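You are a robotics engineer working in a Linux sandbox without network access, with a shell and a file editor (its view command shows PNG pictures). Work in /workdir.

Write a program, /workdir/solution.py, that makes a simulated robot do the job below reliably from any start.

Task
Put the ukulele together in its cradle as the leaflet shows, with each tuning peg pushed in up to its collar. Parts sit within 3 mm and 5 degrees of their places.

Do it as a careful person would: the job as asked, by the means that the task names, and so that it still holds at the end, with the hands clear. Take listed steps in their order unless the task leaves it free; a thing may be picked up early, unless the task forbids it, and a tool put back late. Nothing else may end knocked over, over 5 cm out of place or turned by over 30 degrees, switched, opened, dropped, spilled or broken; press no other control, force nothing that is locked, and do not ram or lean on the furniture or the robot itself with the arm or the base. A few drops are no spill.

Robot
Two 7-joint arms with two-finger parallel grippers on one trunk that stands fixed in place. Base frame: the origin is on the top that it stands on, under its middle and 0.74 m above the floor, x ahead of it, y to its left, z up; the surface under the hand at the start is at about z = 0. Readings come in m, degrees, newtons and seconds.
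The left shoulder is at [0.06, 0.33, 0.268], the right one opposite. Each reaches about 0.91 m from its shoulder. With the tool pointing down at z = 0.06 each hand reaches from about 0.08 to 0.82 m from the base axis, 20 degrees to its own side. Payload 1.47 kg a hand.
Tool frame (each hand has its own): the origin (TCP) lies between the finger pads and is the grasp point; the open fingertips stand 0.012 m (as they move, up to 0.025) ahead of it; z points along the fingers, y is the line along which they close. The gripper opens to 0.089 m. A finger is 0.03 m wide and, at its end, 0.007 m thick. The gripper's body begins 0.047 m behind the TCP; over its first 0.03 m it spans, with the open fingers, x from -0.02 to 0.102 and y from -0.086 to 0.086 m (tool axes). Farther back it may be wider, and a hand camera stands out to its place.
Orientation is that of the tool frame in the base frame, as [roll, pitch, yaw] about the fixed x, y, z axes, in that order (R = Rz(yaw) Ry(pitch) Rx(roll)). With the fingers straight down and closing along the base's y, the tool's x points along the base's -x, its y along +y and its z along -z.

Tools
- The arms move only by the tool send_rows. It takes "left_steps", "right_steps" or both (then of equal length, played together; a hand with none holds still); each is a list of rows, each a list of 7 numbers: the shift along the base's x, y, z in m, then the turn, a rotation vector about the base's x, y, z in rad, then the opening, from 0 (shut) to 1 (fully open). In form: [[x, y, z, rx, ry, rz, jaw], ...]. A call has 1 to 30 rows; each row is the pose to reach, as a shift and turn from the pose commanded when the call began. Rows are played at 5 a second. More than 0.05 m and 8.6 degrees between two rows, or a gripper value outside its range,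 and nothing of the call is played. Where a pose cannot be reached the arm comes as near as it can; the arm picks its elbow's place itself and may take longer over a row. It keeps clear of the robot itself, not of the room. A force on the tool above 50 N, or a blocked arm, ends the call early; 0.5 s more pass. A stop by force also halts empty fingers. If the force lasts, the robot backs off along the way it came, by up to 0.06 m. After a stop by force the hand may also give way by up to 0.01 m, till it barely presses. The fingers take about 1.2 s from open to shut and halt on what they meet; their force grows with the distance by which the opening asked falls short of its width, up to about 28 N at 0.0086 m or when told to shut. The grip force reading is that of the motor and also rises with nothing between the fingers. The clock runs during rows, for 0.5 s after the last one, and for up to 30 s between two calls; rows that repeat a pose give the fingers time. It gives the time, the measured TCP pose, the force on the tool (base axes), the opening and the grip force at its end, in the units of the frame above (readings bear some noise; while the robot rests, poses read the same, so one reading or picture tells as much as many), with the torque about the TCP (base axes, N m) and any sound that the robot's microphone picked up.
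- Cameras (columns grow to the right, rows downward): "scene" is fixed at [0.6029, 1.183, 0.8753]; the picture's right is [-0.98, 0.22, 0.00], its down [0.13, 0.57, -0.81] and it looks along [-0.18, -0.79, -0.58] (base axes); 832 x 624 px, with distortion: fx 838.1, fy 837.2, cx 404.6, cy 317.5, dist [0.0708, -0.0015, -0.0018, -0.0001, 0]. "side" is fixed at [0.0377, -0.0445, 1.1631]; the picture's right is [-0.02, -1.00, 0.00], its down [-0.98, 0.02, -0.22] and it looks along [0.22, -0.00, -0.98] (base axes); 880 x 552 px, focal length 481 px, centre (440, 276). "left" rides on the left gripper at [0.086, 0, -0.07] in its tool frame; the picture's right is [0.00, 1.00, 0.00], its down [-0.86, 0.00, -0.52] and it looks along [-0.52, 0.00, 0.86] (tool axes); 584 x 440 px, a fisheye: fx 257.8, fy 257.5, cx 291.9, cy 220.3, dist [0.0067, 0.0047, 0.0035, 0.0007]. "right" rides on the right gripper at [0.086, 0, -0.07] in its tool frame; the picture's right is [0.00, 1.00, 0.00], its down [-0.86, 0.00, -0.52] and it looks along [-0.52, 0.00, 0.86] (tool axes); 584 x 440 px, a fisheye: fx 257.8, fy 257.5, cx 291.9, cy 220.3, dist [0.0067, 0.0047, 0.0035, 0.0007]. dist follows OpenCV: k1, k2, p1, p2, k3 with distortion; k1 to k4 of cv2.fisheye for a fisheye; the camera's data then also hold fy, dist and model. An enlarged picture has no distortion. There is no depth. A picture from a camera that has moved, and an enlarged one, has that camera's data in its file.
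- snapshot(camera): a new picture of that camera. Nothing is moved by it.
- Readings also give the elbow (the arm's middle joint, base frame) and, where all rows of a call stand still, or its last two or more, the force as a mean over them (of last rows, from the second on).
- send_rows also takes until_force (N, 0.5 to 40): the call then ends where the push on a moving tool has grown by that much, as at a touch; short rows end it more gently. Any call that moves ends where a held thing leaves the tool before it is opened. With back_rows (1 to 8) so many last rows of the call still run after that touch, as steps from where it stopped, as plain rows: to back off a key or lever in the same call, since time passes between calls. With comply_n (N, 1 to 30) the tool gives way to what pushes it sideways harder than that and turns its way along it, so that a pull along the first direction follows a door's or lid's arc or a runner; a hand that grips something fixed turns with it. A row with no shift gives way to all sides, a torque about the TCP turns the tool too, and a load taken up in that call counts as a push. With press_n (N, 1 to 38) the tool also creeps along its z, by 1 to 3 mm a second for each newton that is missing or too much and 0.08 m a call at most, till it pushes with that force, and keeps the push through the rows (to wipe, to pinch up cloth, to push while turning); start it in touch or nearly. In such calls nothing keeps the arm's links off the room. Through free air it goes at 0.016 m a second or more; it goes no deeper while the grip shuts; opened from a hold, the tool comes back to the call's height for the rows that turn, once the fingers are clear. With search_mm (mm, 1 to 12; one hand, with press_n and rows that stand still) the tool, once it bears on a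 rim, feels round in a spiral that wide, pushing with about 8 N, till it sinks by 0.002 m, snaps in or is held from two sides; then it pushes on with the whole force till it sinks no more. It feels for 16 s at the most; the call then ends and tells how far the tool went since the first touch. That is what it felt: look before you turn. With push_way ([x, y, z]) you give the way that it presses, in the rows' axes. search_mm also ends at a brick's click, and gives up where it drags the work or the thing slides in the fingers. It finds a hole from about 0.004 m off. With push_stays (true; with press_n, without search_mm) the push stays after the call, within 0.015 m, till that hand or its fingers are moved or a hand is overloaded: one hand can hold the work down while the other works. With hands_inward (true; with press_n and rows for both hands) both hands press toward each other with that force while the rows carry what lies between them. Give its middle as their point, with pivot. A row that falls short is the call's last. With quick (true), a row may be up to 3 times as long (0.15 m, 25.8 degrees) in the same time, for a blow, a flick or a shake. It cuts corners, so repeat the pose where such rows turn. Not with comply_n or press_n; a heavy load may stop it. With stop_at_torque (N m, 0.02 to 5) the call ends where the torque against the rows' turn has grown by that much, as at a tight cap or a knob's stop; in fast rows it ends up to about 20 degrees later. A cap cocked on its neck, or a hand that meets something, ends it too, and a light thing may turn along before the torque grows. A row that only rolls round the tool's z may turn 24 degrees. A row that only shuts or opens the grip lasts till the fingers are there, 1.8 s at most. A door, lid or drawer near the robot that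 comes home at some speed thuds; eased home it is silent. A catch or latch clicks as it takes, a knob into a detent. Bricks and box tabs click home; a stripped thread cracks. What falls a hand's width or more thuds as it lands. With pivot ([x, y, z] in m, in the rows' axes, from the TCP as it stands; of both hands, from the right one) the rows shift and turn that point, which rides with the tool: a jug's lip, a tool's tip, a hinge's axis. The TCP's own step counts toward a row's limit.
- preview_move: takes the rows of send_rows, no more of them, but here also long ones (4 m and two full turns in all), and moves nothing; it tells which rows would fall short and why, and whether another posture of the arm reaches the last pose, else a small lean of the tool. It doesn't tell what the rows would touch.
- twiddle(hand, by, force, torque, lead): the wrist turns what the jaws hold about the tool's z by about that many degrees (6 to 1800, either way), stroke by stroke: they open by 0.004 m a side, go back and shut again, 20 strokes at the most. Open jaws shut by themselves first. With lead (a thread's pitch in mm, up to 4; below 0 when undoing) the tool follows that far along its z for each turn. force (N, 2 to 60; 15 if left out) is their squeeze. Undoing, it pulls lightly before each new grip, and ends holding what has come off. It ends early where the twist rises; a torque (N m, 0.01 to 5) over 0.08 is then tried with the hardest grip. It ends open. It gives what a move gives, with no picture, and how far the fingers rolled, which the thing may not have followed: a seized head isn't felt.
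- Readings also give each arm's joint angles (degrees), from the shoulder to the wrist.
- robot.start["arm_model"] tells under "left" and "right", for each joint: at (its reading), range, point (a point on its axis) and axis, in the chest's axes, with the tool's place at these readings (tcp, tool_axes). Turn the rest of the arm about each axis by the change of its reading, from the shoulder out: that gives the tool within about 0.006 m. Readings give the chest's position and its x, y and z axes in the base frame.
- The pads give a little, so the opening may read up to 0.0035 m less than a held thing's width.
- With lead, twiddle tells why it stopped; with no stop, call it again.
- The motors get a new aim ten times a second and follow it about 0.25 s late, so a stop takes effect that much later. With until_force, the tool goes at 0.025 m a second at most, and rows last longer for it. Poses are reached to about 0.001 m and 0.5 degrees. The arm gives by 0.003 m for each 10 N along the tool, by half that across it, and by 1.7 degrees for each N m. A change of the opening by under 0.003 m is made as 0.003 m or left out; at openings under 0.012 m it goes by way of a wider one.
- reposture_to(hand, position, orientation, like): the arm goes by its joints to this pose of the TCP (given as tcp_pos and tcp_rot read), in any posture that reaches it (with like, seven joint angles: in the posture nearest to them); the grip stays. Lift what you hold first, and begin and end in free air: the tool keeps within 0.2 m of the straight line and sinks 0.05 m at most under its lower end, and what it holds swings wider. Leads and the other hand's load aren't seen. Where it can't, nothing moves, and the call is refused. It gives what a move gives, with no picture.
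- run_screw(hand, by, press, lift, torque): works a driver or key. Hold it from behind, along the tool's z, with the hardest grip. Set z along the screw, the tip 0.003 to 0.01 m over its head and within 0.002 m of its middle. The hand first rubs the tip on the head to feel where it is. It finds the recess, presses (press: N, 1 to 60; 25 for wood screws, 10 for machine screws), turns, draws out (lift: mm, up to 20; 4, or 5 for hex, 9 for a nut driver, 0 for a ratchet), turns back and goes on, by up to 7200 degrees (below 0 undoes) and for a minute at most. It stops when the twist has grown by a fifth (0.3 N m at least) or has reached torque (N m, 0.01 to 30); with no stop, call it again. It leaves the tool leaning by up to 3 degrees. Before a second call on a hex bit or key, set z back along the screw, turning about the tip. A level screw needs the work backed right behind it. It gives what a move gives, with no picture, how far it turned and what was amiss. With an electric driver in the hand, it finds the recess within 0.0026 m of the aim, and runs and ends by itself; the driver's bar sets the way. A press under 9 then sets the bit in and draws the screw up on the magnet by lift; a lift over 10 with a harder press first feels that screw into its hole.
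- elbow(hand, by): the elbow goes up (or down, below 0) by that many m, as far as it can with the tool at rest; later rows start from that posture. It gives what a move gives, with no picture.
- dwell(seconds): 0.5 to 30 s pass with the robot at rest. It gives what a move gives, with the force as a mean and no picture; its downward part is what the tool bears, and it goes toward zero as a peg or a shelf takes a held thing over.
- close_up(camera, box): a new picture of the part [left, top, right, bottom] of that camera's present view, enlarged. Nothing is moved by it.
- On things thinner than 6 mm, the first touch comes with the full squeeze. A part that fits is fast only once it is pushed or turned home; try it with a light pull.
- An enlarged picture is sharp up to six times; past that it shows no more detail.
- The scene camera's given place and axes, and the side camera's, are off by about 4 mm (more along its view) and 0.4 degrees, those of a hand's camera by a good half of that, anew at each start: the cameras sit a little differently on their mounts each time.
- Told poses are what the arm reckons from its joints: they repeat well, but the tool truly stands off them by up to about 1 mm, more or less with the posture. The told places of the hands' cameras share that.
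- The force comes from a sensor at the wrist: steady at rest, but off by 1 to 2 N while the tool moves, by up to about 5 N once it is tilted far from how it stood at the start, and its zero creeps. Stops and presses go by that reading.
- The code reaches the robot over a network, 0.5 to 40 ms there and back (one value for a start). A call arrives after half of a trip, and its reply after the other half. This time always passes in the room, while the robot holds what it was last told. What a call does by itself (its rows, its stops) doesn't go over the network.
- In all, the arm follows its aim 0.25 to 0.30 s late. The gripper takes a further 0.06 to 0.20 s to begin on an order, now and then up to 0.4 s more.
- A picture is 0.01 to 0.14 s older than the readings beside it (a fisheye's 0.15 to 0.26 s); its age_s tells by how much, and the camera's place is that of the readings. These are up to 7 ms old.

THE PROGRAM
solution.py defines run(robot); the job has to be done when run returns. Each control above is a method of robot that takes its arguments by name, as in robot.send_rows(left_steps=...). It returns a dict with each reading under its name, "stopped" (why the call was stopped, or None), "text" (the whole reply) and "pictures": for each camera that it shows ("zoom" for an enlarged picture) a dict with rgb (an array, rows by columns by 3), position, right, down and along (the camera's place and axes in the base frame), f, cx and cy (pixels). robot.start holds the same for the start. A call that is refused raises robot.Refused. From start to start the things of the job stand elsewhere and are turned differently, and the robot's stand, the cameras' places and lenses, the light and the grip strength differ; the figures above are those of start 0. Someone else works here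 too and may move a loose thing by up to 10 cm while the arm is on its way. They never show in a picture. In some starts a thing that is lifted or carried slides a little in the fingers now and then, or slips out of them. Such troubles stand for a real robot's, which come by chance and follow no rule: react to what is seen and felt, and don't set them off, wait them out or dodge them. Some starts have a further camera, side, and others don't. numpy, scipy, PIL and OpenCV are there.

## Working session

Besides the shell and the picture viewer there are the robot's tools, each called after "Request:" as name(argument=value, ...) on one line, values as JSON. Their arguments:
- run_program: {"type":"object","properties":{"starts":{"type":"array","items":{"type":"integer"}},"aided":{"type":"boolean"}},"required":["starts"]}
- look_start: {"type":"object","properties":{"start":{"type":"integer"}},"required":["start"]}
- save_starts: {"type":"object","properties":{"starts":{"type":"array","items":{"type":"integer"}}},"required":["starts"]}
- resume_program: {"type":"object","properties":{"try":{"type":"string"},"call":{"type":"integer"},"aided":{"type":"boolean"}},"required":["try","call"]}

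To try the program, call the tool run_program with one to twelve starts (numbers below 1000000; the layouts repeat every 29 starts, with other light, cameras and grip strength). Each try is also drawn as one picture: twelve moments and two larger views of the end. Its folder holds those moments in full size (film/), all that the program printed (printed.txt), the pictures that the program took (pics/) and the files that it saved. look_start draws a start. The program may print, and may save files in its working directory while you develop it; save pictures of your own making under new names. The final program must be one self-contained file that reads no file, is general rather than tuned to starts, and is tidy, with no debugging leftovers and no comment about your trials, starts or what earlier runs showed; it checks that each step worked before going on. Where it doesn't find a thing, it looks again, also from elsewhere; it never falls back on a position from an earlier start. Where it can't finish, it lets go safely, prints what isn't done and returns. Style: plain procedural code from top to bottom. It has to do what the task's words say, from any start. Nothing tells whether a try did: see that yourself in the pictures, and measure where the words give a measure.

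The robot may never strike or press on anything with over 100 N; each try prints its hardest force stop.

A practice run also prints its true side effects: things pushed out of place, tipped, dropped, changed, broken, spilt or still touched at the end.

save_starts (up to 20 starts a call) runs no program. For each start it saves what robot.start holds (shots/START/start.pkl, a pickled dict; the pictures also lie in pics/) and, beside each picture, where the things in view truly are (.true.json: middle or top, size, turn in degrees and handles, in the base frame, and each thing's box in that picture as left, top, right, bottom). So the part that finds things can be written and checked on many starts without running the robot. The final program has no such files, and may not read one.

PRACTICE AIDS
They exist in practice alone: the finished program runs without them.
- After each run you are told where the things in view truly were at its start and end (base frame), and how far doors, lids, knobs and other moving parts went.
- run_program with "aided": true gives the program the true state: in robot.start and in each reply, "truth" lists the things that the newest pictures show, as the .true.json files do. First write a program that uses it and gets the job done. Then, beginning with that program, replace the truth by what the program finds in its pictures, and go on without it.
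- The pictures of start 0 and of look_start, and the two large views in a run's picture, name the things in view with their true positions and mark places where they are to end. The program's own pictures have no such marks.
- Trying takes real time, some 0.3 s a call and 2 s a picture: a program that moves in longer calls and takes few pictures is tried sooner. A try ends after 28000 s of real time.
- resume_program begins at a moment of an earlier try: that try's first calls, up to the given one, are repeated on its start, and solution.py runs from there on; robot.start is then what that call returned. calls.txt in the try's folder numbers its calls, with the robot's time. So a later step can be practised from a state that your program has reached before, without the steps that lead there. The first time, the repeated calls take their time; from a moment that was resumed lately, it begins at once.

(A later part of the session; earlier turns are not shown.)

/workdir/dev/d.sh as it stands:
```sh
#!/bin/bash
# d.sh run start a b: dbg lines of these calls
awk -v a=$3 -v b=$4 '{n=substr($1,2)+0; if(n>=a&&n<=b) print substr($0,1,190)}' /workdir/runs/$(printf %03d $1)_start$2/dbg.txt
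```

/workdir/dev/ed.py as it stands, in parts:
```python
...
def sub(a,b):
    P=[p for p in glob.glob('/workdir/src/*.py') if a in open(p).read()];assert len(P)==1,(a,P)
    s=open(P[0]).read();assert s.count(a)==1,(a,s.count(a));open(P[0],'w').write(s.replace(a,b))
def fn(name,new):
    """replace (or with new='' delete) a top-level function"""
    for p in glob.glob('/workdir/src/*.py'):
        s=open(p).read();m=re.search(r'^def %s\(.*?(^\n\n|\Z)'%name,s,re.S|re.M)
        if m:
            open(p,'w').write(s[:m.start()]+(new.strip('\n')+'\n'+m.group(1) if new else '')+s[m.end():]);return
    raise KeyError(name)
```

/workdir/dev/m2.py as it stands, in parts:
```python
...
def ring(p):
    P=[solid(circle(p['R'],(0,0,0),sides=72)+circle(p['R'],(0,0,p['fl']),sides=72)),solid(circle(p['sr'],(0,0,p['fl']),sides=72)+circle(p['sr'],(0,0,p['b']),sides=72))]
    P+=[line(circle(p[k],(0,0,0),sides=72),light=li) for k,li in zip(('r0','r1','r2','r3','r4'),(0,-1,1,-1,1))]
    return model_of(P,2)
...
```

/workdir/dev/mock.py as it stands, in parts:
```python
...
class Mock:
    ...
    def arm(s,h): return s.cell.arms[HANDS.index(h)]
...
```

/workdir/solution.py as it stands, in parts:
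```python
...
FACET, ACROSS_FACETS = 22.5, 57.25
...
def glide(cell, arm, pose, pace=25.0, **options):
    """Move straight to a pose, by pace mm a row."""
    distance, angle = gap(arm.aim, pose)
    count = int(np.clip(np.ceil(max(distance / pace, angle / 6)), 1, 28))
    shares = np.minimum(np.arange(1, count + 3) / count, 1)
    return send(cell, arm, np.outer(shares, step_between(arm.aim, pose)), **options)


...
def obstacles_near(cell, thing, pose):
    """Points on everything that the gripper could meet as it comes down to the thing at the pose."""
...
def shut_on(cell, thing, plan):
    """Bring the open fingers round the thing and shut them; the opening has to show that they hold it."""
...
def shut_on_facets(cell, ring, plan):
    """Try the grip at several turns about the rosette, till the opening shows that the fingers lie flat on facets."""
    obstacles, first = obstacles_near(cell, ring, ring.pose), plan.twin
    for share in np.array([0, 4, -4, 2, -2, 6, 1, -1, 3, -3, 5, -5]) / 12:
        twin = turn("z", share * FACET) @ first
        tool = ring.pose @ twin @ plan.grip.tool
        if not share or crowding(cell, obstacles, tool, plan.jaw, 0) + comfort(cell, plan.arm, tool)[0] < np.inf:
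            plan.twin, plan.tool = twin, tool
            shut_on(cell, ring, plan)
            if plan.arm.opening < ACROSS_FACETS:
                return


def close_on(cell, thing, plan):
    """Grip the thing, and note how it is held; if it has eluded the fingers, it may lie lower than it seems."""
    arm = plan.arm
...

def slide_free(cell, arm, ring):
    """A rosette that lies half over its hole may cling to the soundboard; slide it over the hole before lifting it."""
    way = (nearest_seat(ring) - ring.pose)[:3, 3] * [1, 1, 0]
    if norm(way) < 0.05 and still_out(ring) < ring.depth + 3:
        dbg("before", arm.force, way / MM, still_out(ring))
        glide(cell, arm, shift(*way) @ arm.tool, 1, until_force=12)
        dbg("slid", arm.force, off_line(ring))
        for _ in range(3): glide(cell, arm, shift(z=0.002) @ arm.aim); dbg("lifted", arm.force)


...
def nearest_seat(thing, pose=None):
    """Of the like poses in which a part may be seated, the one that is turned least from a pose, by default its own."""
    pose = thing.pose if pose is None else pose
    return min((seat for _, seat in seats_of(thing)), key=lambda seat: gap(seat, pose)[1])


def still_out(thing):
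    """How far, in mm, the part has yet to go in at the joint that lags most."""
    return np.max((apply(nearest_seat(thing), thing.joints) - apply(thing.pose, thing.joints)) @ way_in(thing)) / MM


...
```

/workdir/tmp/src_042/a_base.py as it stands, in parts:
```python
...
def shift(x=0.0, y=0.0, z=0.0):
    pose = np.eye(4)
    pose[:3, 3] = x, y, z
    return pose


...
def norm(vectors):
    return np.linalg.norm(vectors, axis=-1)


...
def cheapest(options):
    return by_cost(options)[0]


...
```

```bash
cd /workdir/dev; ./d.sh 43 348 0 200 | grep -v "every row\|resting" | cut -c1-170; head -5 ../runs/043_start348/calls.txt; grep -c . ../runs/042_start348/calls.txt; sed -n 1396,1402p ../runs/042_start348/calls.txt | cut -c1-150
```

```text
[17] still there? 0.82 [1.4 0.84]
[17] plan rosette right True 2.84 0.0 57.8 66.8 [0.0 0.0 15.24][180.0 0.0 180.0] [63.0 23.0 -1.0 110.0 -0.0 46.0 32.0]
[25] locate rosette 0.89 [317.24 148.14 74.39][-0.68 0.22 120.11] moved [0.31 0.3]
[25] plan rosette right True 2.35 0.0 57.8 66.8 [0.0 0.0 15.24][180.0 0.0 180.0] [63.0 23.0 -1.0 111.0 -0.0 46.0 32.0]
[31] grasped 57.3 57.8 [-0.3 0.1 0.0]
[37] grasped 58.0 57.8 [-0.2 -0.2 0.0]
[43] grasped 57.5 57.8 [-0.1 0.2 0.0]
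[49] grasped 57.5 57.8 [-0.1 0.0 0.1]
[55] grasped 57.3 57.8 [-0.3 0.2 0.0]
[61] grasped 58.0 57.8 [-0.1 0.0 -0.2]
[67] grasped 57.3 57.8 [-0.3 0.2 0.0]
[73] grasped 57.3 57.8 [-0.2 0.2 0.1]
[79] grasped 57.5 57.8 [-0.2 0.3 -0.3]
[85] grasped 57.5 57.8 [-0.1 0.0 0.1]
[91] grasped 58.0 57.8 [-0.3 0.1 0.1]
[97] grasped 58.0 57.8 [-0.4 0.1 -0.1]
[97] before [-0.4 0.1 -0.1] [1.42 -11.97 -0.0] 7.49
[98] slid [-0.4 0.3 -0.4] 0.15
[99] lifted [-0.3 0.3 -0.7]
[100] lifted [-0.3 0.1 -0.5]
[101] lifted [-0.3 0.0 -0.6]
[103] held 0.91 [-0.15 0.26 -0.02 0.54 -0.54 -0.01]
[108] sight 1 [0.93 0.89] host [0.96 -1.76 -0.08 -0.0 -0.08 0.51] part [-0.11 -1.37 -0.01 -0.06 0.01 -0.0]
[114] sight 2 [0.78 0.88] host [0.15 0.22 -0.05 0.08 0.03 0.01] part [-0.18 0.17 0.23 -0.08 -0.1 0.03]
[117] sight 2 [0.8 0.88] host [-0.02 0.12 -0.1 -0.03 0.01 -0.02] part [-0.31 -0.27 0.04 0.0 0.09 -0.04]
[120] sight 2 [0.81 0.88] host [0.05 -0.05 -0.2 -0.02 0.01 -0.0] part [0.28 -0.05 -0.39 0.04 -0.06 0.0]
[138] centred 18 [-0.05 0.01 6.04 -0.15 -0.17 0.24]
[142] sight 2 [0.83 0.92] host [-0.13 0.1 0.03 -0.01 0.01 0.01] part [-0.52 0.28 -0.46 0.09 0.04 0.27]
[142] RESULT rosette -0.4 [0.25 0.42 -0.45 -0.13 0.06 0.5]
[147] real 405.64 cpu 19.86 MB 550
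1 7.4 s reposture_to
2 8.4 s dwell
3 12.6 s reposture_to
4 13.6 s dwell
5 14.8 s send_rows
3832
1396 2222.1 s reposture_to
1397 2223.1 s dwell
1398 2224.3 s send_rows
1399 2224.3 s close_up
1400 2238.9 s send_rows
1401 2241.3 s reposture_to
1402 2242.3 s dwell
```

View /workdir/runs/043_start348/film.png

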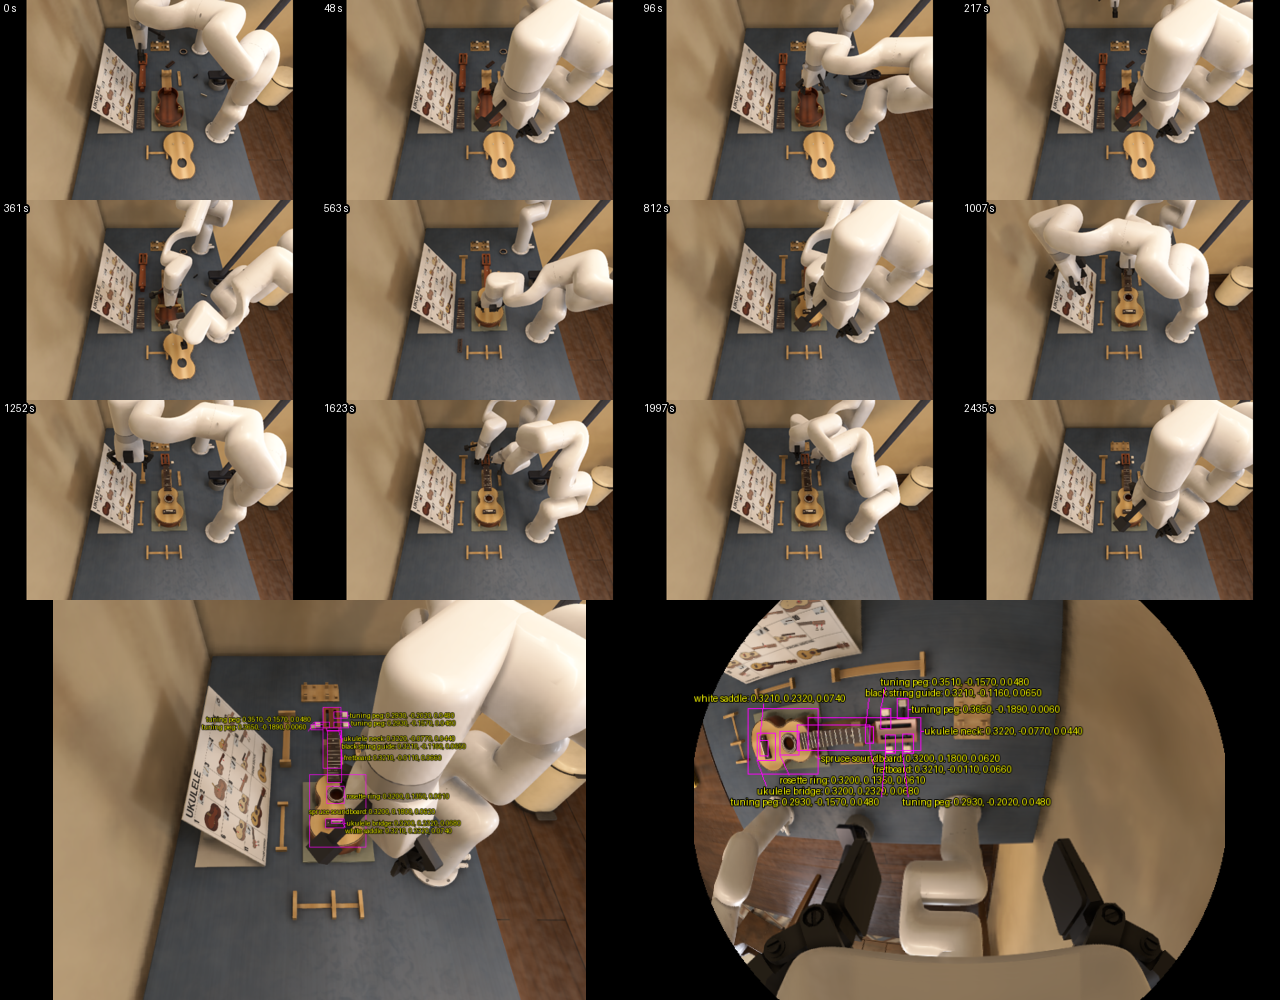

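```bash
cd /workdir/dev; cat > e1.py <<'E'
from ed import *
fn('slide_free','''def slide_free(cell, arm, ring):
    """A rosette that lies half over its hole may cling to the soundboard; slide it over the hole before lifting it."""
    way = (nearest_seat(ring) - ring.pose)[:3, 3] * [1, 1, 0]
    if norm(way) < 0.05 and still_out(ring) < ring.depth + 3:
        glide(cell, arm, shift(*way) @ arm.tool, 1, until_force=12)
        glide(cell, arm, shift(z=0.006) @ arm.tool, 1)
''')
sub('''    obstacles, first = obstacles_near(cell, ring, ring.pose), plan.twin
''','''    obstacles, first, tried = obstacles_near(cell, ring, ring.pose), plan.twin, []
''')
sub('''            if plan.arm.opening < ACROSS_FACETS:
                return
''','''            if plan.arm.opening < ACROSS_FACETS:
                return
            tried.append((plan.arm.opening, twin, tool))
    _, plan.twin, plan.tool = cheapest(tried)
    shut_on(cell, ring, plan)
''')
E
python3 e1.py; grep -n "def cheapest" -A3 ../src/a_base.py; ./build.sh final; python3 unused.py; awk 'length>120' ../solution.py; grep -nE "dbg|pstr|_LOG|pickle|open\(|__import__|trial run|start [0-9]" ../solution.py; python3 -m py_compile ../solution.py && echo compiled; head -32 ../solution.py; grep -n "^\s*#" ../solution.py | cut -c1-170; (timeout 200 python3 mock.py 0 3 2>&1 | cut -c1-200 & timeout 200 python3 mock.py 0 14 2>&1 | cut -c1-200; wait)
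```

```text
89:def cheapest(options):
90-    return by_cost(options)[0]
91-
92-
2508 solution.py
unused run
unused local plan_grip limit
compiled
"""Assemble the ukulele kit in its cradle, in the order of the leaflet.

Parts are found in hand-camera pictures and located by fitting their edges.
Each one is gripped, measured again in the fingers together with its seat,
fed in under force control and checked afterwards.
Poses are 4x4 matrices in metres; the shapes of the parts are given in mm.
"""
import contextlib
import functools
import itertools
from types import SimpleNamespace as Record

import cv2
import numpy as np
from numpy.linalg import inv
from scipy.interpolate import CubicSpline
from scipy.linalg import block_diag
from scipy.optimize import least_squares
from scipy.sparse.csgraph import shortest_path
from scipy.spatial import ConvexHull, KDTree
from scipy.spatial.distance import cdist
from scipy.spatial.transform import Rotation

MM = 0.001
DEG = np.pi / 180
UP = np.array([0.0, 0.0, 1.0])
HANDS = ("left", "right")
PLANES = {"x": (1, 2), "y": (2, 0), "z": (0, 1)}


# ---------------------------------------------------------------- poses

31:# ---------------------------------------------------------------- poses
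107:# ---------------------------------------------------------------- shapes
188:# ---------------------------------------------------------------- the kit
189:# In each model x is the long axis and z = 0 the top face (for a peg, its axis).
325:# Colours as (middle, width) of log red/green, log green/blue and log brightness, against the table's.
336:# The rosette looks round, but it and its hole have facets; it lies free in the hole only where they match.
387:# ---------------------------------------------------------------- fitting edges
572:# ---------------------------------------------------------------- finding things
574:# The heights, in mm, of the table, the cradle's plate and the ukulele; a fallen thing may lie on any of them.
738:# ---------------------------------------------------------------- the arms
743:# How far the joints stay from both ends of their ranges; upper arm and hand are kept from leaning far back.
805:# ---------------------------------------------------------------- keeping clear
808:# Balls (x, y, z, radius) that cover shoulder, forearm, wrist and hand of the right arm; the left is its mirror image.
922:    # With its forearm rolled over, the arm swings its elbow out by itself, so it needs room for that.
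941:# ---------------------------------------------------------------- moving and looking
947:# How far off and how high above the work a watching hand may stand, and how far it then leans.
958:        # The joints move in small steps, so the readings scatter about the pose that was commanded.
1163:# ---------------------------------------------------------------- the survey
1340:# ---------------------------------------------------------------- choosing a grip
1613:# ---------------------------------------------------------------- picking up
1615:# Edge scores: above the one a fit is trusted at once, below the other it is worthless.
1958:# ---------------------------------------------------------------- fitting a part
2173:# ---------------------------------------------------------------- the pegs
2318:# ---------------------------------------------------------------- the job
2320:# The steps of the leaflet: the part, what it goes into, its pose there, how deep it goes in,
2321:# how far above its seat it is let go, and the points of it that are joined (mm).
The ukulele is assembled.
14 67s 738 bra:r4 nec:l2 sou:l3 ros:l3 bri:r5 sad:r3 str:l4 fre:r3 peg:l2 peg:l*d4 peg:l5 peg:r9 peg:r*d6 peg:r3
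The ukulele is assembled.
3 72s 749 bra:r2 nec:l2 sou:l3 ros:l5 bri:r3 sad:l5 str:l4 fre:r3 peg:r*d5 peg:l3 peg:r9 /l6 peg:r*d8 peg:r4 peg:r*d7 peg:r4
```

```bash
cd /workdir; rm -rf tmp/src_044; cp -r src tmp/src_044; cp solution.py tmp/final_044.py; md5sum solution.py
```

```text
2806ea2c4d05e91e7ee096dc0955d967  solution.py
```

Request:
run_program(starts=[400,401,402,403,404,405])

```text
start 400: the program ran to its end; ended at 2070 s after 1337 calls; force stops 0; side effects: none; picture: runs/044_start400/film.png
truly, at the start (base frame, m): spruce brace middle [0.347, -0.181, 0.008], turned -84.0 degrees; ukulele neck middle [0.475, -0.097, 0.03], turned -90.0 degrees; spruce soundboard middle [0.352, 0.514, 0.019], turned -143.0 degrees; rosette ring middle [0.625, -0.287, 0.006], turned -7.0 degrees; ukulele bridge middle [0.273, -0.274, 0.005], turned 101.0 degrees; fretboard middle [0.48, 0.209, 0.017], turned -90.0 degrees; white saddle middle [0.378, -0.276, 0.008], turned 65.0 degrees; black string guide middle [0.249, -0.362, 0.008], turned 70.0 degrees; tuning peg middle [0.315, -0.35, 0.011], turned -91.0 degrees; tuning peg middle [0.394, -0.332, 0.02], turned -90.0 degrees; tuning peg middle [0.311, -0.388, 0.02], turned -92.0 degrees; tuning peg middle [0.391, -0.388, 0.02], turned -91.0 degrees; leaflet middle [0.63, 0.044, 0.133], turned -94.0 degrees; ukulele body middle [0.32, 0.18, 0.034], turned -90.0 degrees
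truly, at the end (base frame, m): spruce brace middle [0.32, 0.2, 0.052], turned 89.0 degrees; ukulele neck middle [0.318, -0.076, 0.044], turned -90.0 degrees; spruce soundboard middle [0.32, 0.181, 0.062], turned -90.0 degrees; rosette ring middle [0.319, 0.135, 0.061], turned -95.0 degrees; ukulele bridge middle [0.32, 0.233, 0.068], turned 89.0 degrees; fretboard middle [0.318, -0.01, 0.066], turned -90.0 degrees; white saddle middle [0.321, 0.233, 0.074], turned 89.0 degrees; black string guide middle [0.317, -0.116, 0.065], turned -91.0 degrees; tuning peg middle [0.346, -0.202, 0.048], turned 90.0 degrees; tuning peg middle [0.288, -0.201, 0.048], turned -90.0 degrees; tuning peg middle [0.346, -0.156, 0.048], turned 90.0 degrees; tuning peg middle [0.288, -0.156, 0.048], turned -90.0 degrees
The ukulele is assembled.

start 401: the program ran to its end; ended at 2541 s after 1612 calls; force stops 0; side effects: none; picture: runs/044_start401/film.png
truly, at the start (base frame, m): spruce brace middle [0.192, -0.417, 0.008], turned 121.0 degrees; ukulele neck middle [0.475, -0.147, 0.03], turned -90.0 degrees; spruce soundboard middle [0.309, 0.44, 0.019], turned -135.0 degrees; rosette ring middle [0.593, -0.271, 0.006], turned 54.0 degrees; ukulele bridge middle [0.285, -0.235, 0.005], turned 60.0 degrees; fretboard middle [0.478, 0.158, 0.017], turned -92.0 degrees; white saddle middle [0.112, 0.101, 0.008], turned -166.0 degrees; black string guide middle [0.267, -0.336, 0.008], turned 1.0 degrees; tuning peg middle [0.314, -0.382, 0.02], turned -90.0 degrees; tuning peg middle [0.394, -0.382, 0.02], turned -90.0 degrees; tuning peg middle [0.314, -0.438, 0.02], turned -90.0 degrees; tuning peg middle [0.386, -0.424, 0.015], turned -90.0 degrees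; leaflet middle [0.656, 0.076, 0.133], turned -93.0 degrees; ukulele body middle [0.32, 0.13, 0.034], turned -90.0 degrees
truly, at the end (base frame, m): spruce brace middle [0.32, 0.151, 0.052], turned 90.0 degrees; ukulele neck middle [0.32, -0.126, 0.044], turned -90.0 degrees; spruce soundboard middle [0.319, 0.131, 0.062], turned -90.0 degrees; rosette ring middle [0.319, 0.087, 0.061], turned 131.0 degrees; ukulele bridge middle [0.32, 0.184, 0.068], turned 90.0 degrees; fretboard middle [0.32, -0.06, 0.066], turned -89.0 degrees; white saddle middle [0.32, 0.183, 0.074], turned 90.0 degrees; black string guide middle [0.322, -0.166, 0.065], turned -90.0 degrees; tuning peg middle [0.35, -0.206, 0.048], turned 90.0 degrees; tuning peg middle [0.292, -0.206, 0.048], turned -90.0 degrees; tuning peg middle [0.292, -0.251, 0.048], turned -90.0 degrees; tuning peg middle [0.35, -0.251, 0.048], turned 91.0 degrees
The ukulele is assembled.

start 402: the program ran to its end; ended at 2233 s after 1490 calls; force stops 0; side effects: none; picture: runs/044_start402/film.png
truly, at the start (base frame, m): spruce brace middle [0.414, -0.528, 0.008], turned -134.0 degrees; ukulele neck middle [0.425, -0.147, 0.03], turned -90.0 degrees; spruce soundboard middle [0.346, 0.427, 0.02], turned -18.0 degrees; rosette ring middle [0.533, -0.333, 0.006], turned 13.0 degrees; ukulele bridge middle [0.24, -0.228, 0.005], turned 45.0 degrees; fretboard middle [0.428, 0.155, 0.017], turned -92.0 degrees; white saddle middle [0.358, -0.092, 0.008], turned -151.0 degrees; black string guide middle [0.359, -0.164, 0.008], turned -148.0 degrees; tuning peg middle [0.264, -0.382, 0.02], turned -90.0 degrees; tuning peg middle [0.341, -0.382, 0.02], turned -91.0 degrees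; tuning peg middle [0.264, -0.438, 0.02], turned -90.0 degrees; tuning peg middle [0.34, -0.422, 0.011], turned -93.0 degrees; leaflet middle [0.571, 0.009, 0.133], turned -90.0 degrees; ukulele body middle [0.27, 0.13, 0.034], turned -90.0 degrees
truly, at the end (base frame, m): spruce brace middle [0.27, 0.151, 0.052], turned 90.0 degrees; ukulele neck middle [0.271, -0.127, 0.044], turned -90.0 degrees; spruce soundboard middle [0.269, 0.131, 0.062], turned -90.0 degrees; rosette ring middle [0.269, 0.086, 0.061], turned 176.0 degrees; ukulele bridge middle [0.269, 0.183, 0.068], turned 90.0 degrees; fretboard middle [0.27, -0.06, 0.066], turned -90.0 degrees; white saddle middle [0.269, 0.183, 0.074], turned -90.0 degrees; black string guide middle [0.271, -0.166, 0.065], turned 90.0 degrees; tuning peg middle [0.3, -0.206, 0.048], turned 91.0 degrees; tuning peg middle [0.243, -0.252, 0.048], turned -90.0 degrees; tuning peg middle [0.242, -0.206, 0.048], turned -89.0 degrees; tuning peg middle [0.3, -0.252, 0.048], turned 90.0 degrees
The ukulele is assembled.

start 403: the program ran to its end; ended at 2225 s after 1316 calls; force stops 0; side effects: none; picture: runs/044_start403/film.png
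truly, at the start (base frame, m): spruce brace middle [0.179, -0.479, 0.008], turned -81.0 degrees; ukulele neck middle [0.499, -0.216, 0.028], turned -93.0 degrees; spruce soundboard middle [0.354, 0.428, 0.021], turned -103.0 degrees; rosette ring middle [0.176, -0.327, 0.006], turned -51.0 degrees; ukulele bridge middle [0.166, -0.207, 0.005], turned 35.0 degrees; fretboard middle [0.477, 0.157, 0.017], turned -88.0 degrees; white saddle middle [0.348, -0.217, 0.008], turned 69.0 degrees; black string guide middle [0.4, -0.115, 0.008], turned -152.0 degrees; tuning peg middle [0.314, -0.382, 0.02], turned -90.0 degrees; tuning peg middle [0.389, -0.393, 0.015], turned -90.0 degrees; tuning peg middle [0.314, -0.423, 0.014], turned -92.0 degrees; tuning peg middle [0.394, -0.438, 0.02], turned -90.0 degrees; leaflet middle [0.66, -0.035, 0.133], turned -89.0 degrees; ukulele body middle [0.32, 0.13, 0.034], turned -90.0 degrees
truly, at the end (base frame, m): spruce brace middle [0.301, 0.075, 0.071], turned -85.0 degrees; ukulele neck middle [0.321, -0.199, 0.04], turned -86.0 degrees; spruce soundboard middle [0.391, 0.031, 0.053], turned -72.0 degrees; rosette ring middle [0.432, 0.007, 0.012], turned 0.0 degrees; ukulele bridge middle [0.378, 0.079, 0.069], turned 108.0 degrees; fretboard middle [0.417, -0.078, 0.013], turned -105.0 degrees; white saddle middle [0.381, 0.078, 0.074], turned 105.0 degrees; black string guide middle [0.343, -0.189, 0.003], turned -20.0 degrees; tuning peg middle [0.317, -0.382, 0.02], turned -90.0 degrees; tuning peg middle [0.389, -0.393, 0.015], turned -90.0 degrees; tuning peg middle [0.314, -0.423, 0.014], turned -92.0 degrees; tuning peg middle [0.274, -0.191, 0.006], turned 83.0 degrees
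Stopped, because the headstock cannot be made out. Not fitted: peg, peg, peg, peg.

start 404: the program ran to its end; ended at 1949 s after 1274 calls; force stops 0; side effects: none; picture: runs/044_start404/film.png
truly, at the start (base frame, m): spruce brace middle [0.024, -0.16, 0.008], turned -173.0 degrees; ukulele neck middle [0.475, -0.097, 0.03], turned -90.0 degrees; spruce soundboard middle [0.375, 0.475, 0.022], turned 73.0 degrees; rosette ring middle [0.353, -0.231, 0.006], turned -1.0 degrees; ukulele bridge middle [0.406, -0.037, 0.005], turned 12.0 degrees; fretboard middle [0.48, 0.209, 0.017], turned -90.0 degrees; white saddle middle [0.367, 0.012, 0.002], turned 166.0 degrees; black string guide middle [0.153, 0.019, 0.008], turned -23.0 degrees; tuning peg middle [0.321, -0.347, 0.012], turned -92.0 degrees; tuning peg middle [0.394, -0.332, 0.02], turned -90.0 degrees; tuning peg middle [0.314, -0.388, 0.02], turned -90.0 degrees; tuning peg middle [0.394, -0.388, 0.02], turned -90.0 degrees; leaflet middle [0.62, 0.049, 0.133], turned -90.0 degrees; ukulele body middle [0.32, 0.18, 0.034], turned -90.0 degrees
truly, at the end (base frame, m): spruce brace middle [0.321, 0.2, 0.052], turned 90.0 degrees; ukulele neck middle [0.321, -0.076, 0.044], turned -90.0 degrees; spruce soundboard middle [0.321, 0.181, 0.062], turned -90.0 degrees; rosette ring middle [0.321, 0.136, 0.061], turned 63.0 degrees; ukulele bridge middle [0.321, 0.233, 0.068], turned 91.0 degrees; fretboard middle [0.32, -0.01, 0.066], turned -90.0 degrees; white saddle middle [0.321, 0.233, 0.074], turned -89.0 degrees; black string guide middle [0.321, -0.116, 0.065], turned 90.0 degrees; tuning peg middle [0.349, -0.201, 0.048], turned 90.0 degrees; tuning peg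 middle [0.292, -0.156, 0.048], turned -91.0 degrees; tuning peg middle [0.349, -0.156, 0.048], turned 90.0 degrees; tuning peg middle [0.292, -0.201, 0.048], turned -90.0 degrees
The ukulele is assembled.

start 405: the program ran to its end; ended at 1882 s after 1222 calls; force stops 0; side effects: none; picture: runs/044_start405/film.png
truly, at the start (base frame, m): spruce brace middle [0.368, -0.18, 0.008], turned 37.0 degrees; ukulele neck middle [0.475, -0.097, 0.03], turned -90.0 degrees; spruce soundboard middle [0.392, 0.508, 0.018], turned 135.0 degrees; rosette ring middle [0.44, -0.473, 0.006], turned 150.0 degrees; ukulele bridge middle [0.196, -0.214, 0.005], turned 12.0 degrees; fretboard middle [0.478, 0.205, 0.017], turned -89.0 degrees; white saddle middle [0.41, -0.006, 0.008], turned -10.0 degrees; black string guide middle [0.088, 0.127, 0.008], turned 134.0 degrees; tuning peg middle [0.314, -0.332, 0.02], turned -90.0 degrees; tuning peg middle [0.394, -0.332, 0.02], turned -90.0 degrees; tuning peg middle [0.306, -0.368, 0.011], turned -89.0 degrees; tuning peg middle [0.394, -0.388, 0.02], turned -90.0 degrees; ukulele body middle [0.32, 0.18, 0.034], turned -90.0 degrees; leaflet middle [0.659, 0.04, 0.133], turned -90.0 degrees
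truly, at the end (base frame, m): spruce brace middle [0.319, 0.201, 0.052], turned 90.0 degrees; ukulele neck middle [0.321, -0.076, 0.044], turned -89.0 degrees; spruce soundboard middle [0.319, 0.182, 0.062], turned -90.0 degrees; rosette ring middle [0.32, 0.137, 0.061], turned 154.0 degrees; ukulele bridge middle [0.319, 0.234, 0.068], turned 90.0 degrees; fretboard middle [0.32, -0.01, 0.066], turned -89.0 degrees; white saddle middle [0.319, 0.234, 0.074], turned 91.0 degrees; black string guide middle [0.322, -0.115, 0.065], turned -89.0 degrees; tuning peg middle [0.293, -0.201, 0.048], turned -89.0 degrees; tuning peg middle [0.293, -0.156, 0.048], turned -89.0 degrees; tuning peg middle [0.351, -0.2, 0.048], turned 91.0 degrees; tuning peg middle [0.35, -0.155, 0.048], turned 91.0 degrees
The ukulele is assembled.
```

```bash
cd /workdir; md5sum solution.py tmp/final_044.py; ls runs/044_start403; cat runs/044_start403/printed.txt | tail -20; ls runs/044_start403/film; ls runs/044_start403/pics | tail -30
```

```text
2806ea2c4d05e91e7ee096dc0955d967  solution.py
2806ea2c4d05e91e7ee096dc0955d967  tmp/final_044.py
calls.txt
film
film.png
pics
printed.txt
solution.py
Stopped, because the headstock cannot be made out. Not fitted: peg, peg, peg, peg.
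00_0s.png
01_46s.png
02_93s.png
03_187s.png
04_314s.png
05_485s.png
06_800s.png
07_987s.png
08_1216s.png
09_1496s.png
10_1841s.png
11_2225s.png
923_zoom.json
923_zoom.png
929_zoom.json
929_zoom.png
933_zoom.json
933_zoom.png
937_zoom.json
937_zoom.png
944_zoom.json
944_zoom.png
950_zoom.json
950_zoom.png
955_zoom.json
955_zoom.png
960_zoom.json
960_zoom.png
963_zoom.json
963_zoom.png
971_zoom.json
971_zoom.png
977_zoom.json
977_zoom.png
986_zoom.json
986_zoom.png
987_zoom.json
987_zoom.png
989_zoom.json
989_zoom.png
990_zoom.json
990_zoom.png
```

View /workdir/runs/044_start403/film.png

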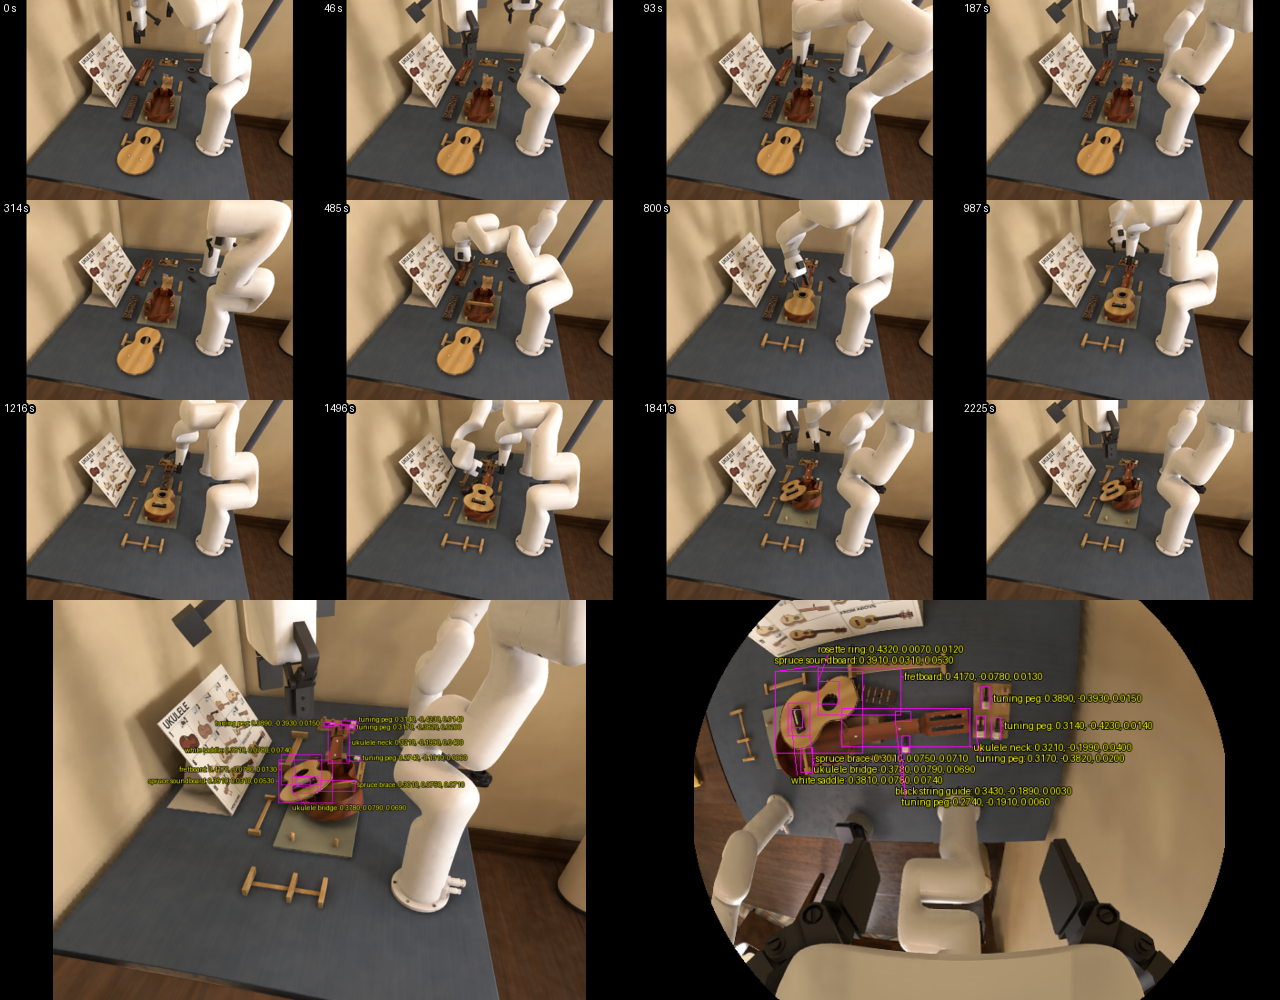

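```bash
cd /workdir; awk '{print}' runs/044_start403/calls.txt | sed -n '1,3p' | cut -c1-300; grep -n "" runs/044_start403/calls.txt | awk -F'[ :]+' 'NR>=780 && NR<=1000' | cut -c1-200 | grep -v close_up | grep -v preview | head -150
```

```text
1 6.9 s reposture_to
2 7.9 s dwell
3 12.0 s reposture_to
780:780 1260.6 s send_rows
781:781 1263.1 s reposture_to
782:782 1264.9 s reposture_to
783:783 1265.9 s dwell
784:784 1267.1 s send_rows
786:786 1268.9 s send_rows
787:787 1271.1 s send_rows
789:789 1273.0 s send_rows
791:791 1274.4 s send_rows
792:792 1277.1 s send_rows
793:793 1278.7 s send_rows
794:794 1279.9 s send_rows
795:795 1282.1 s send_rows
797:797 1284.0 s send_rows
798:798 1286.1 s reposture_to
799:799 1287.2 s dwell
800:800 1288.3 s send_rows
802:802 1290.7 s send_rows
803:803 1293.5 s send_rows
804:804 1296.6 s send_rows
805:805 1299.2 s reposture_to
806:806 1300.2 s dwell
807:807 1301.8 s send_rows
808:808 1303.8 s send_rows
809:809 1306.2 s send_rows
812:812 1309.0 s send_rows
815:815 1312.5 s send_rows
816:816 1313.4 s send_rows
817:817 1314.4 s send_rows
818:818 1315.4 s send_rows
819:819 1316.4 s send_rows
820:820 1317.3 s send_rows
821:821 1318.3 s send_rows
822:822 1319.3 s send_rows
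823:823 1320.3 s send_rows
824:824 1321.2 s send_rows
825:825 1322.2 s send_rows
826:826 1323.2 s send_rows
827:827 1324.2 s send_rows
828:828 1325.1 s send_rows
829:829 1326.1 s send_rows
830:830 1327.1 s send_rows
831:831 1328.1 s send_rows
832:832 1329.0 s send_rows
833:833 1330.0 s send_rows
834:834 1331.0 s send_rows
835:835 1332.0 s send_rows
836:836 1332.9 s send_rows
837:837 1335.9 s send_rows
840:840 1338.9 s send_rows
841:841 1340.7 s send_rows
842:842 1343.3 s reposture_to
843:843 1344.4 s reposture_to
844:844 1345.4 s dwell
845:845 1347.8 s send_rows
846:846 1349.1 s send_rows
847:847 1351.3 s send_rows
848:848 1352.5 s send_rows
849:849 1355.1 s reposture_to
850:850 1357.0 s reposture_to
851:851 1358.0 s dwell
852:852 1361.0 s send_rows
853:853 1365.0 s reposture_to
854:854 1366.0 s dwell
855:855 1367.2 s send_rows
857:857 1370.2 s reposture_to
858:858 1371.3 s dwell
859:859 1372.5 s send_rows
861:861 1375.6 s reposture_to
862:862 1376.6 s dwell
863:863 1377.8 s send_rows
865:865 1384.2 s reposture_to
866:866 1385.2 s dwell
867:867 1389.2 s reposture_to
868:868 1390.2 s dwell
869:869 1391.4 s send_rows
871:871 1394.5 s reposture_to
872:872 1395.5 s dwell
873:873 1396.7 s send_rows
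875:875 1399.9 s reposture_to
876:876 1400.9 s dwell
877:877 1402.1 s send_rows
879:879 1411.2 s reposture_to
880:880 1412.2 s dwell
881:881 1414.0 s reposture_to
882:882 1415.8 s reposture_to
883:883 1416.8 s dwell
884:884 1418.0 s send_rows
886:886 1419.5 s reposture_to
887:887 1422.4 s reposture_to
888:888 1423.4 s dwell
889:889 1424.6 s send_rows
891:891 1428.5 s reposture_to
892:892 1430.4 s reposture_to
893:893 1431.5 s dwell
894:894 1432.6 s send_rows
896:896 1444.1 s send_rows
897:897 1445.2 s reposture_to
898:898 1446.3 s dwell
899:899 1447.4 s send_rows
901:901 1449.0 s send_rows
902:902 1450.4 s send_rows
904:904 1452.2 s send_rows
906:906 1453.6 s send_rows
907:907 1456.4 s send_rows
908:908 1458.0 s send_rows
909:909 1459.1 s send_rows
910:910 1461.3 s send_rows
912:912 1463.2 s send_rows
913:913 1465.0 s reposture_to
914:914 1470.0 s reposture_to
915:915 1471.0 s dwell
916:916 1472.2 s send_rows
918:918 1474.5 s send_rows
919:919 1477.5 s send_rows
920:920 1480.5 s send_rows
921:921 1483.1 s reposture_to
922:922 1484.1 s dwell
923:923 1485.7 s send_rows
924:924 1487.4 s send_rows
925:925 1490.0 s send_rows
928:928 1492.8 s send_rows
931:931 1496.0 s send_rows
932:932 1497.0 s send_rows
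933:933 1498.0 s send_rows
934:934 1499.0 s send_rows
935:935 1500.0 s send_rows
936:936 1500.9 s send_rows
937:937 1501.9 s send_rows
938:938 1502.9 s send_rows
939:939 1503.8 s send_rows
940:940 1504.8 s send_rows
941:941 1505.8 s send_rows
942:942 1506.8 s send_rows
943:943 1507.8 s send_rows
944:944 1508.7 s send_rows
945:945 1509.7 s send_rows
946:946 1510.7 s send_rows
947:947 1511.7 s send_rows
948:948 1512.6 s send_rows
949:949 1513.6 s send_rows
950:950 1514.6 s send_rows
951:951 1515.5 s send_rows
952:952 1518.5 s send_rows
955:955 1522.2 s send_rows
956:956 1524.0 s send_rows
957:957 1526.6 s reposture_to
958:958 1527.7 s dwell
959:959 1530.0 s send_rows
960:960 1533.5 s send_rows
```

```bash
cd /workdir; grep -n "^def " src/k_fit.py src/m_run.py; sed -n '/^def start_peg/,$p' src/k_fit.py
```

```text
src/k_fit.py:11:def nearest_seat(thing, pose=None):
src/k_fit.py:17:def still_out(thing):
src/k_fit.py:22:def off_line(thing):
src/k_fit.py:27:def started(thing):
src/k_fit.py:33:def at_hole(thing):
src/k_fit.py:38:def in_slot(thing):
src/k_fit.py:44:def is_home(thing):
src/k_fit.py:48:def tool_at(arm, out):
src/k_fit.py:53:def note_pose(cell, thing, pose):
src/k_fit.py:61:def follow_neck(cell, peg, views):
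src/k_fit.py:72:def measure_joint(cell, thing, views, guess=None):
src/k_fit.py:100:def sight_seat(cell, arms, thing):
src/k_fit.py:113:def examine(cell, parts):
src/k_fit.py:127:def bring_to_seat(cell, arm):
src/k_fit.py:135:def with_watcher(cell, arm, thing, posture):
src/k_fit.py:145:def feel_about(cell, arm, radius):
src/k_fit.py:152:def lower_in(cell, arms, thing):
src/k_fit.py:179:def centre_over(cell, arms, thing):
src/k_fit.py:199:def square_up(cell, guide, place):
src/k_fit.py:217:def straighten(cell, guide):
src/k_fit.py:228:def stances(flat):
src/k_fit.py:245:def stance(cell, arm, faces, beside, obstacles):
src/k_fit.py:264:def stand_back(cell, arms):
src/k_fit.py:273:def stand_against(cell, arm, peg, faces, beside):
src/k_fit.py:289:def far_faces(cell, peg):
src/k_fit.py:298:def squeeze(cell, arms, peg, distance, most, post=None):
src/k_fit.py:335:def start_peg(cell, arms, peg):
src/k_fit.py:356:def press_home(cell, arms, peg):
src/m_run.py:18:def new_cell(robot):
src/m_run.py:43:def stand_clear(cell):
src/m_run.py:56:def in_the_way(cell, part, neck):
src/m_run.py:71:def put_aside(cell, part, neck):
src/m_run.py:79:def take_handiest(cell, part):
src/m_run.py:91:def fetch(cell, part):
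src/m_run.py:103:def install(cell, part):
src/m_run.py:135:def persevere(cell, action, *arguments):
src/m_run.py:150:def install_missing(cell, parts):
src/m_run.py:158:def complete(cell, parts, groups):
src/m_run.py:169:def assemble(cell):
src/m_run.py:178:def run(robot):
def start_peg(cell, arms, peg):
    """Push the held peg part of the way in; the fingers' grip is too weak for the rest."""
    arm, backer = arms
    move(cell, arm, tool_at(arm, peg.depth + 8), 8)
    stand_against(cell, backer, peg, far_faces(cell, peg), [arm.joints, arm.goal.joints])
    sight_seat(cell, arms, peg)
    first_hold = arm.hold
    for _ in range(4):
        if not started(peg):
            move(cell, arm, tool_at(arm, peg.depth + 3), 3)
            sight_seat(cell, arms, peg)
            glide(cell, arm, tool_at(arm, peg.depth), 1)
        squeeze(cell, arms, peg, 7, 25)
        sight_seat(cell, arms, peg)
        dbg("seen", still_out(peg), step_between(nearest_seat(peg), peg.pose) / spread(1, 1))
        if still_out(peg) < 15 or gap(first_hold, arm.hold)[0] > 3:
            break
    if not started(peg):
        raise RuntimeError("the peg does not go in")


def press_home(cell, arms, peg):
    """Push a started peg home by the end of its button, between the shut fingers of both hands.

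    Before they let go, the hands bring the neck back in line with the cradle.
    """
    (arm, backer), neck = arms, peg.host
    end = neck.pose @ peg.seat @ shift(peg.kind.hull[:, 0].min() - still_out(peg) * MM) @ turn("z", 180)
    crept = neck.pose[:3, 0] * (step_between(final_pose(neck), neck.pose)[:3] @ neck.pose[:3, 0])
    stand_back(cell, arms)
    stand_against(cell, arm, peg, [end], backer.joints)
    post = stand_against(cell, backer, peg, far_faces(cell, peg), arm.joints)
    squeeze(cell, arms, peg, still_out(peg) + 5, 40, shift(*-beyond(crept, MM)) @ post)
    note_pose(cell, neck, final_pose(neck))
    peg.pose = nearest_seat(peg)
    stand_back(cell, arms)
    for each in arms:
        move(cell, each, shift(z=0.04) @ each.tool)
```

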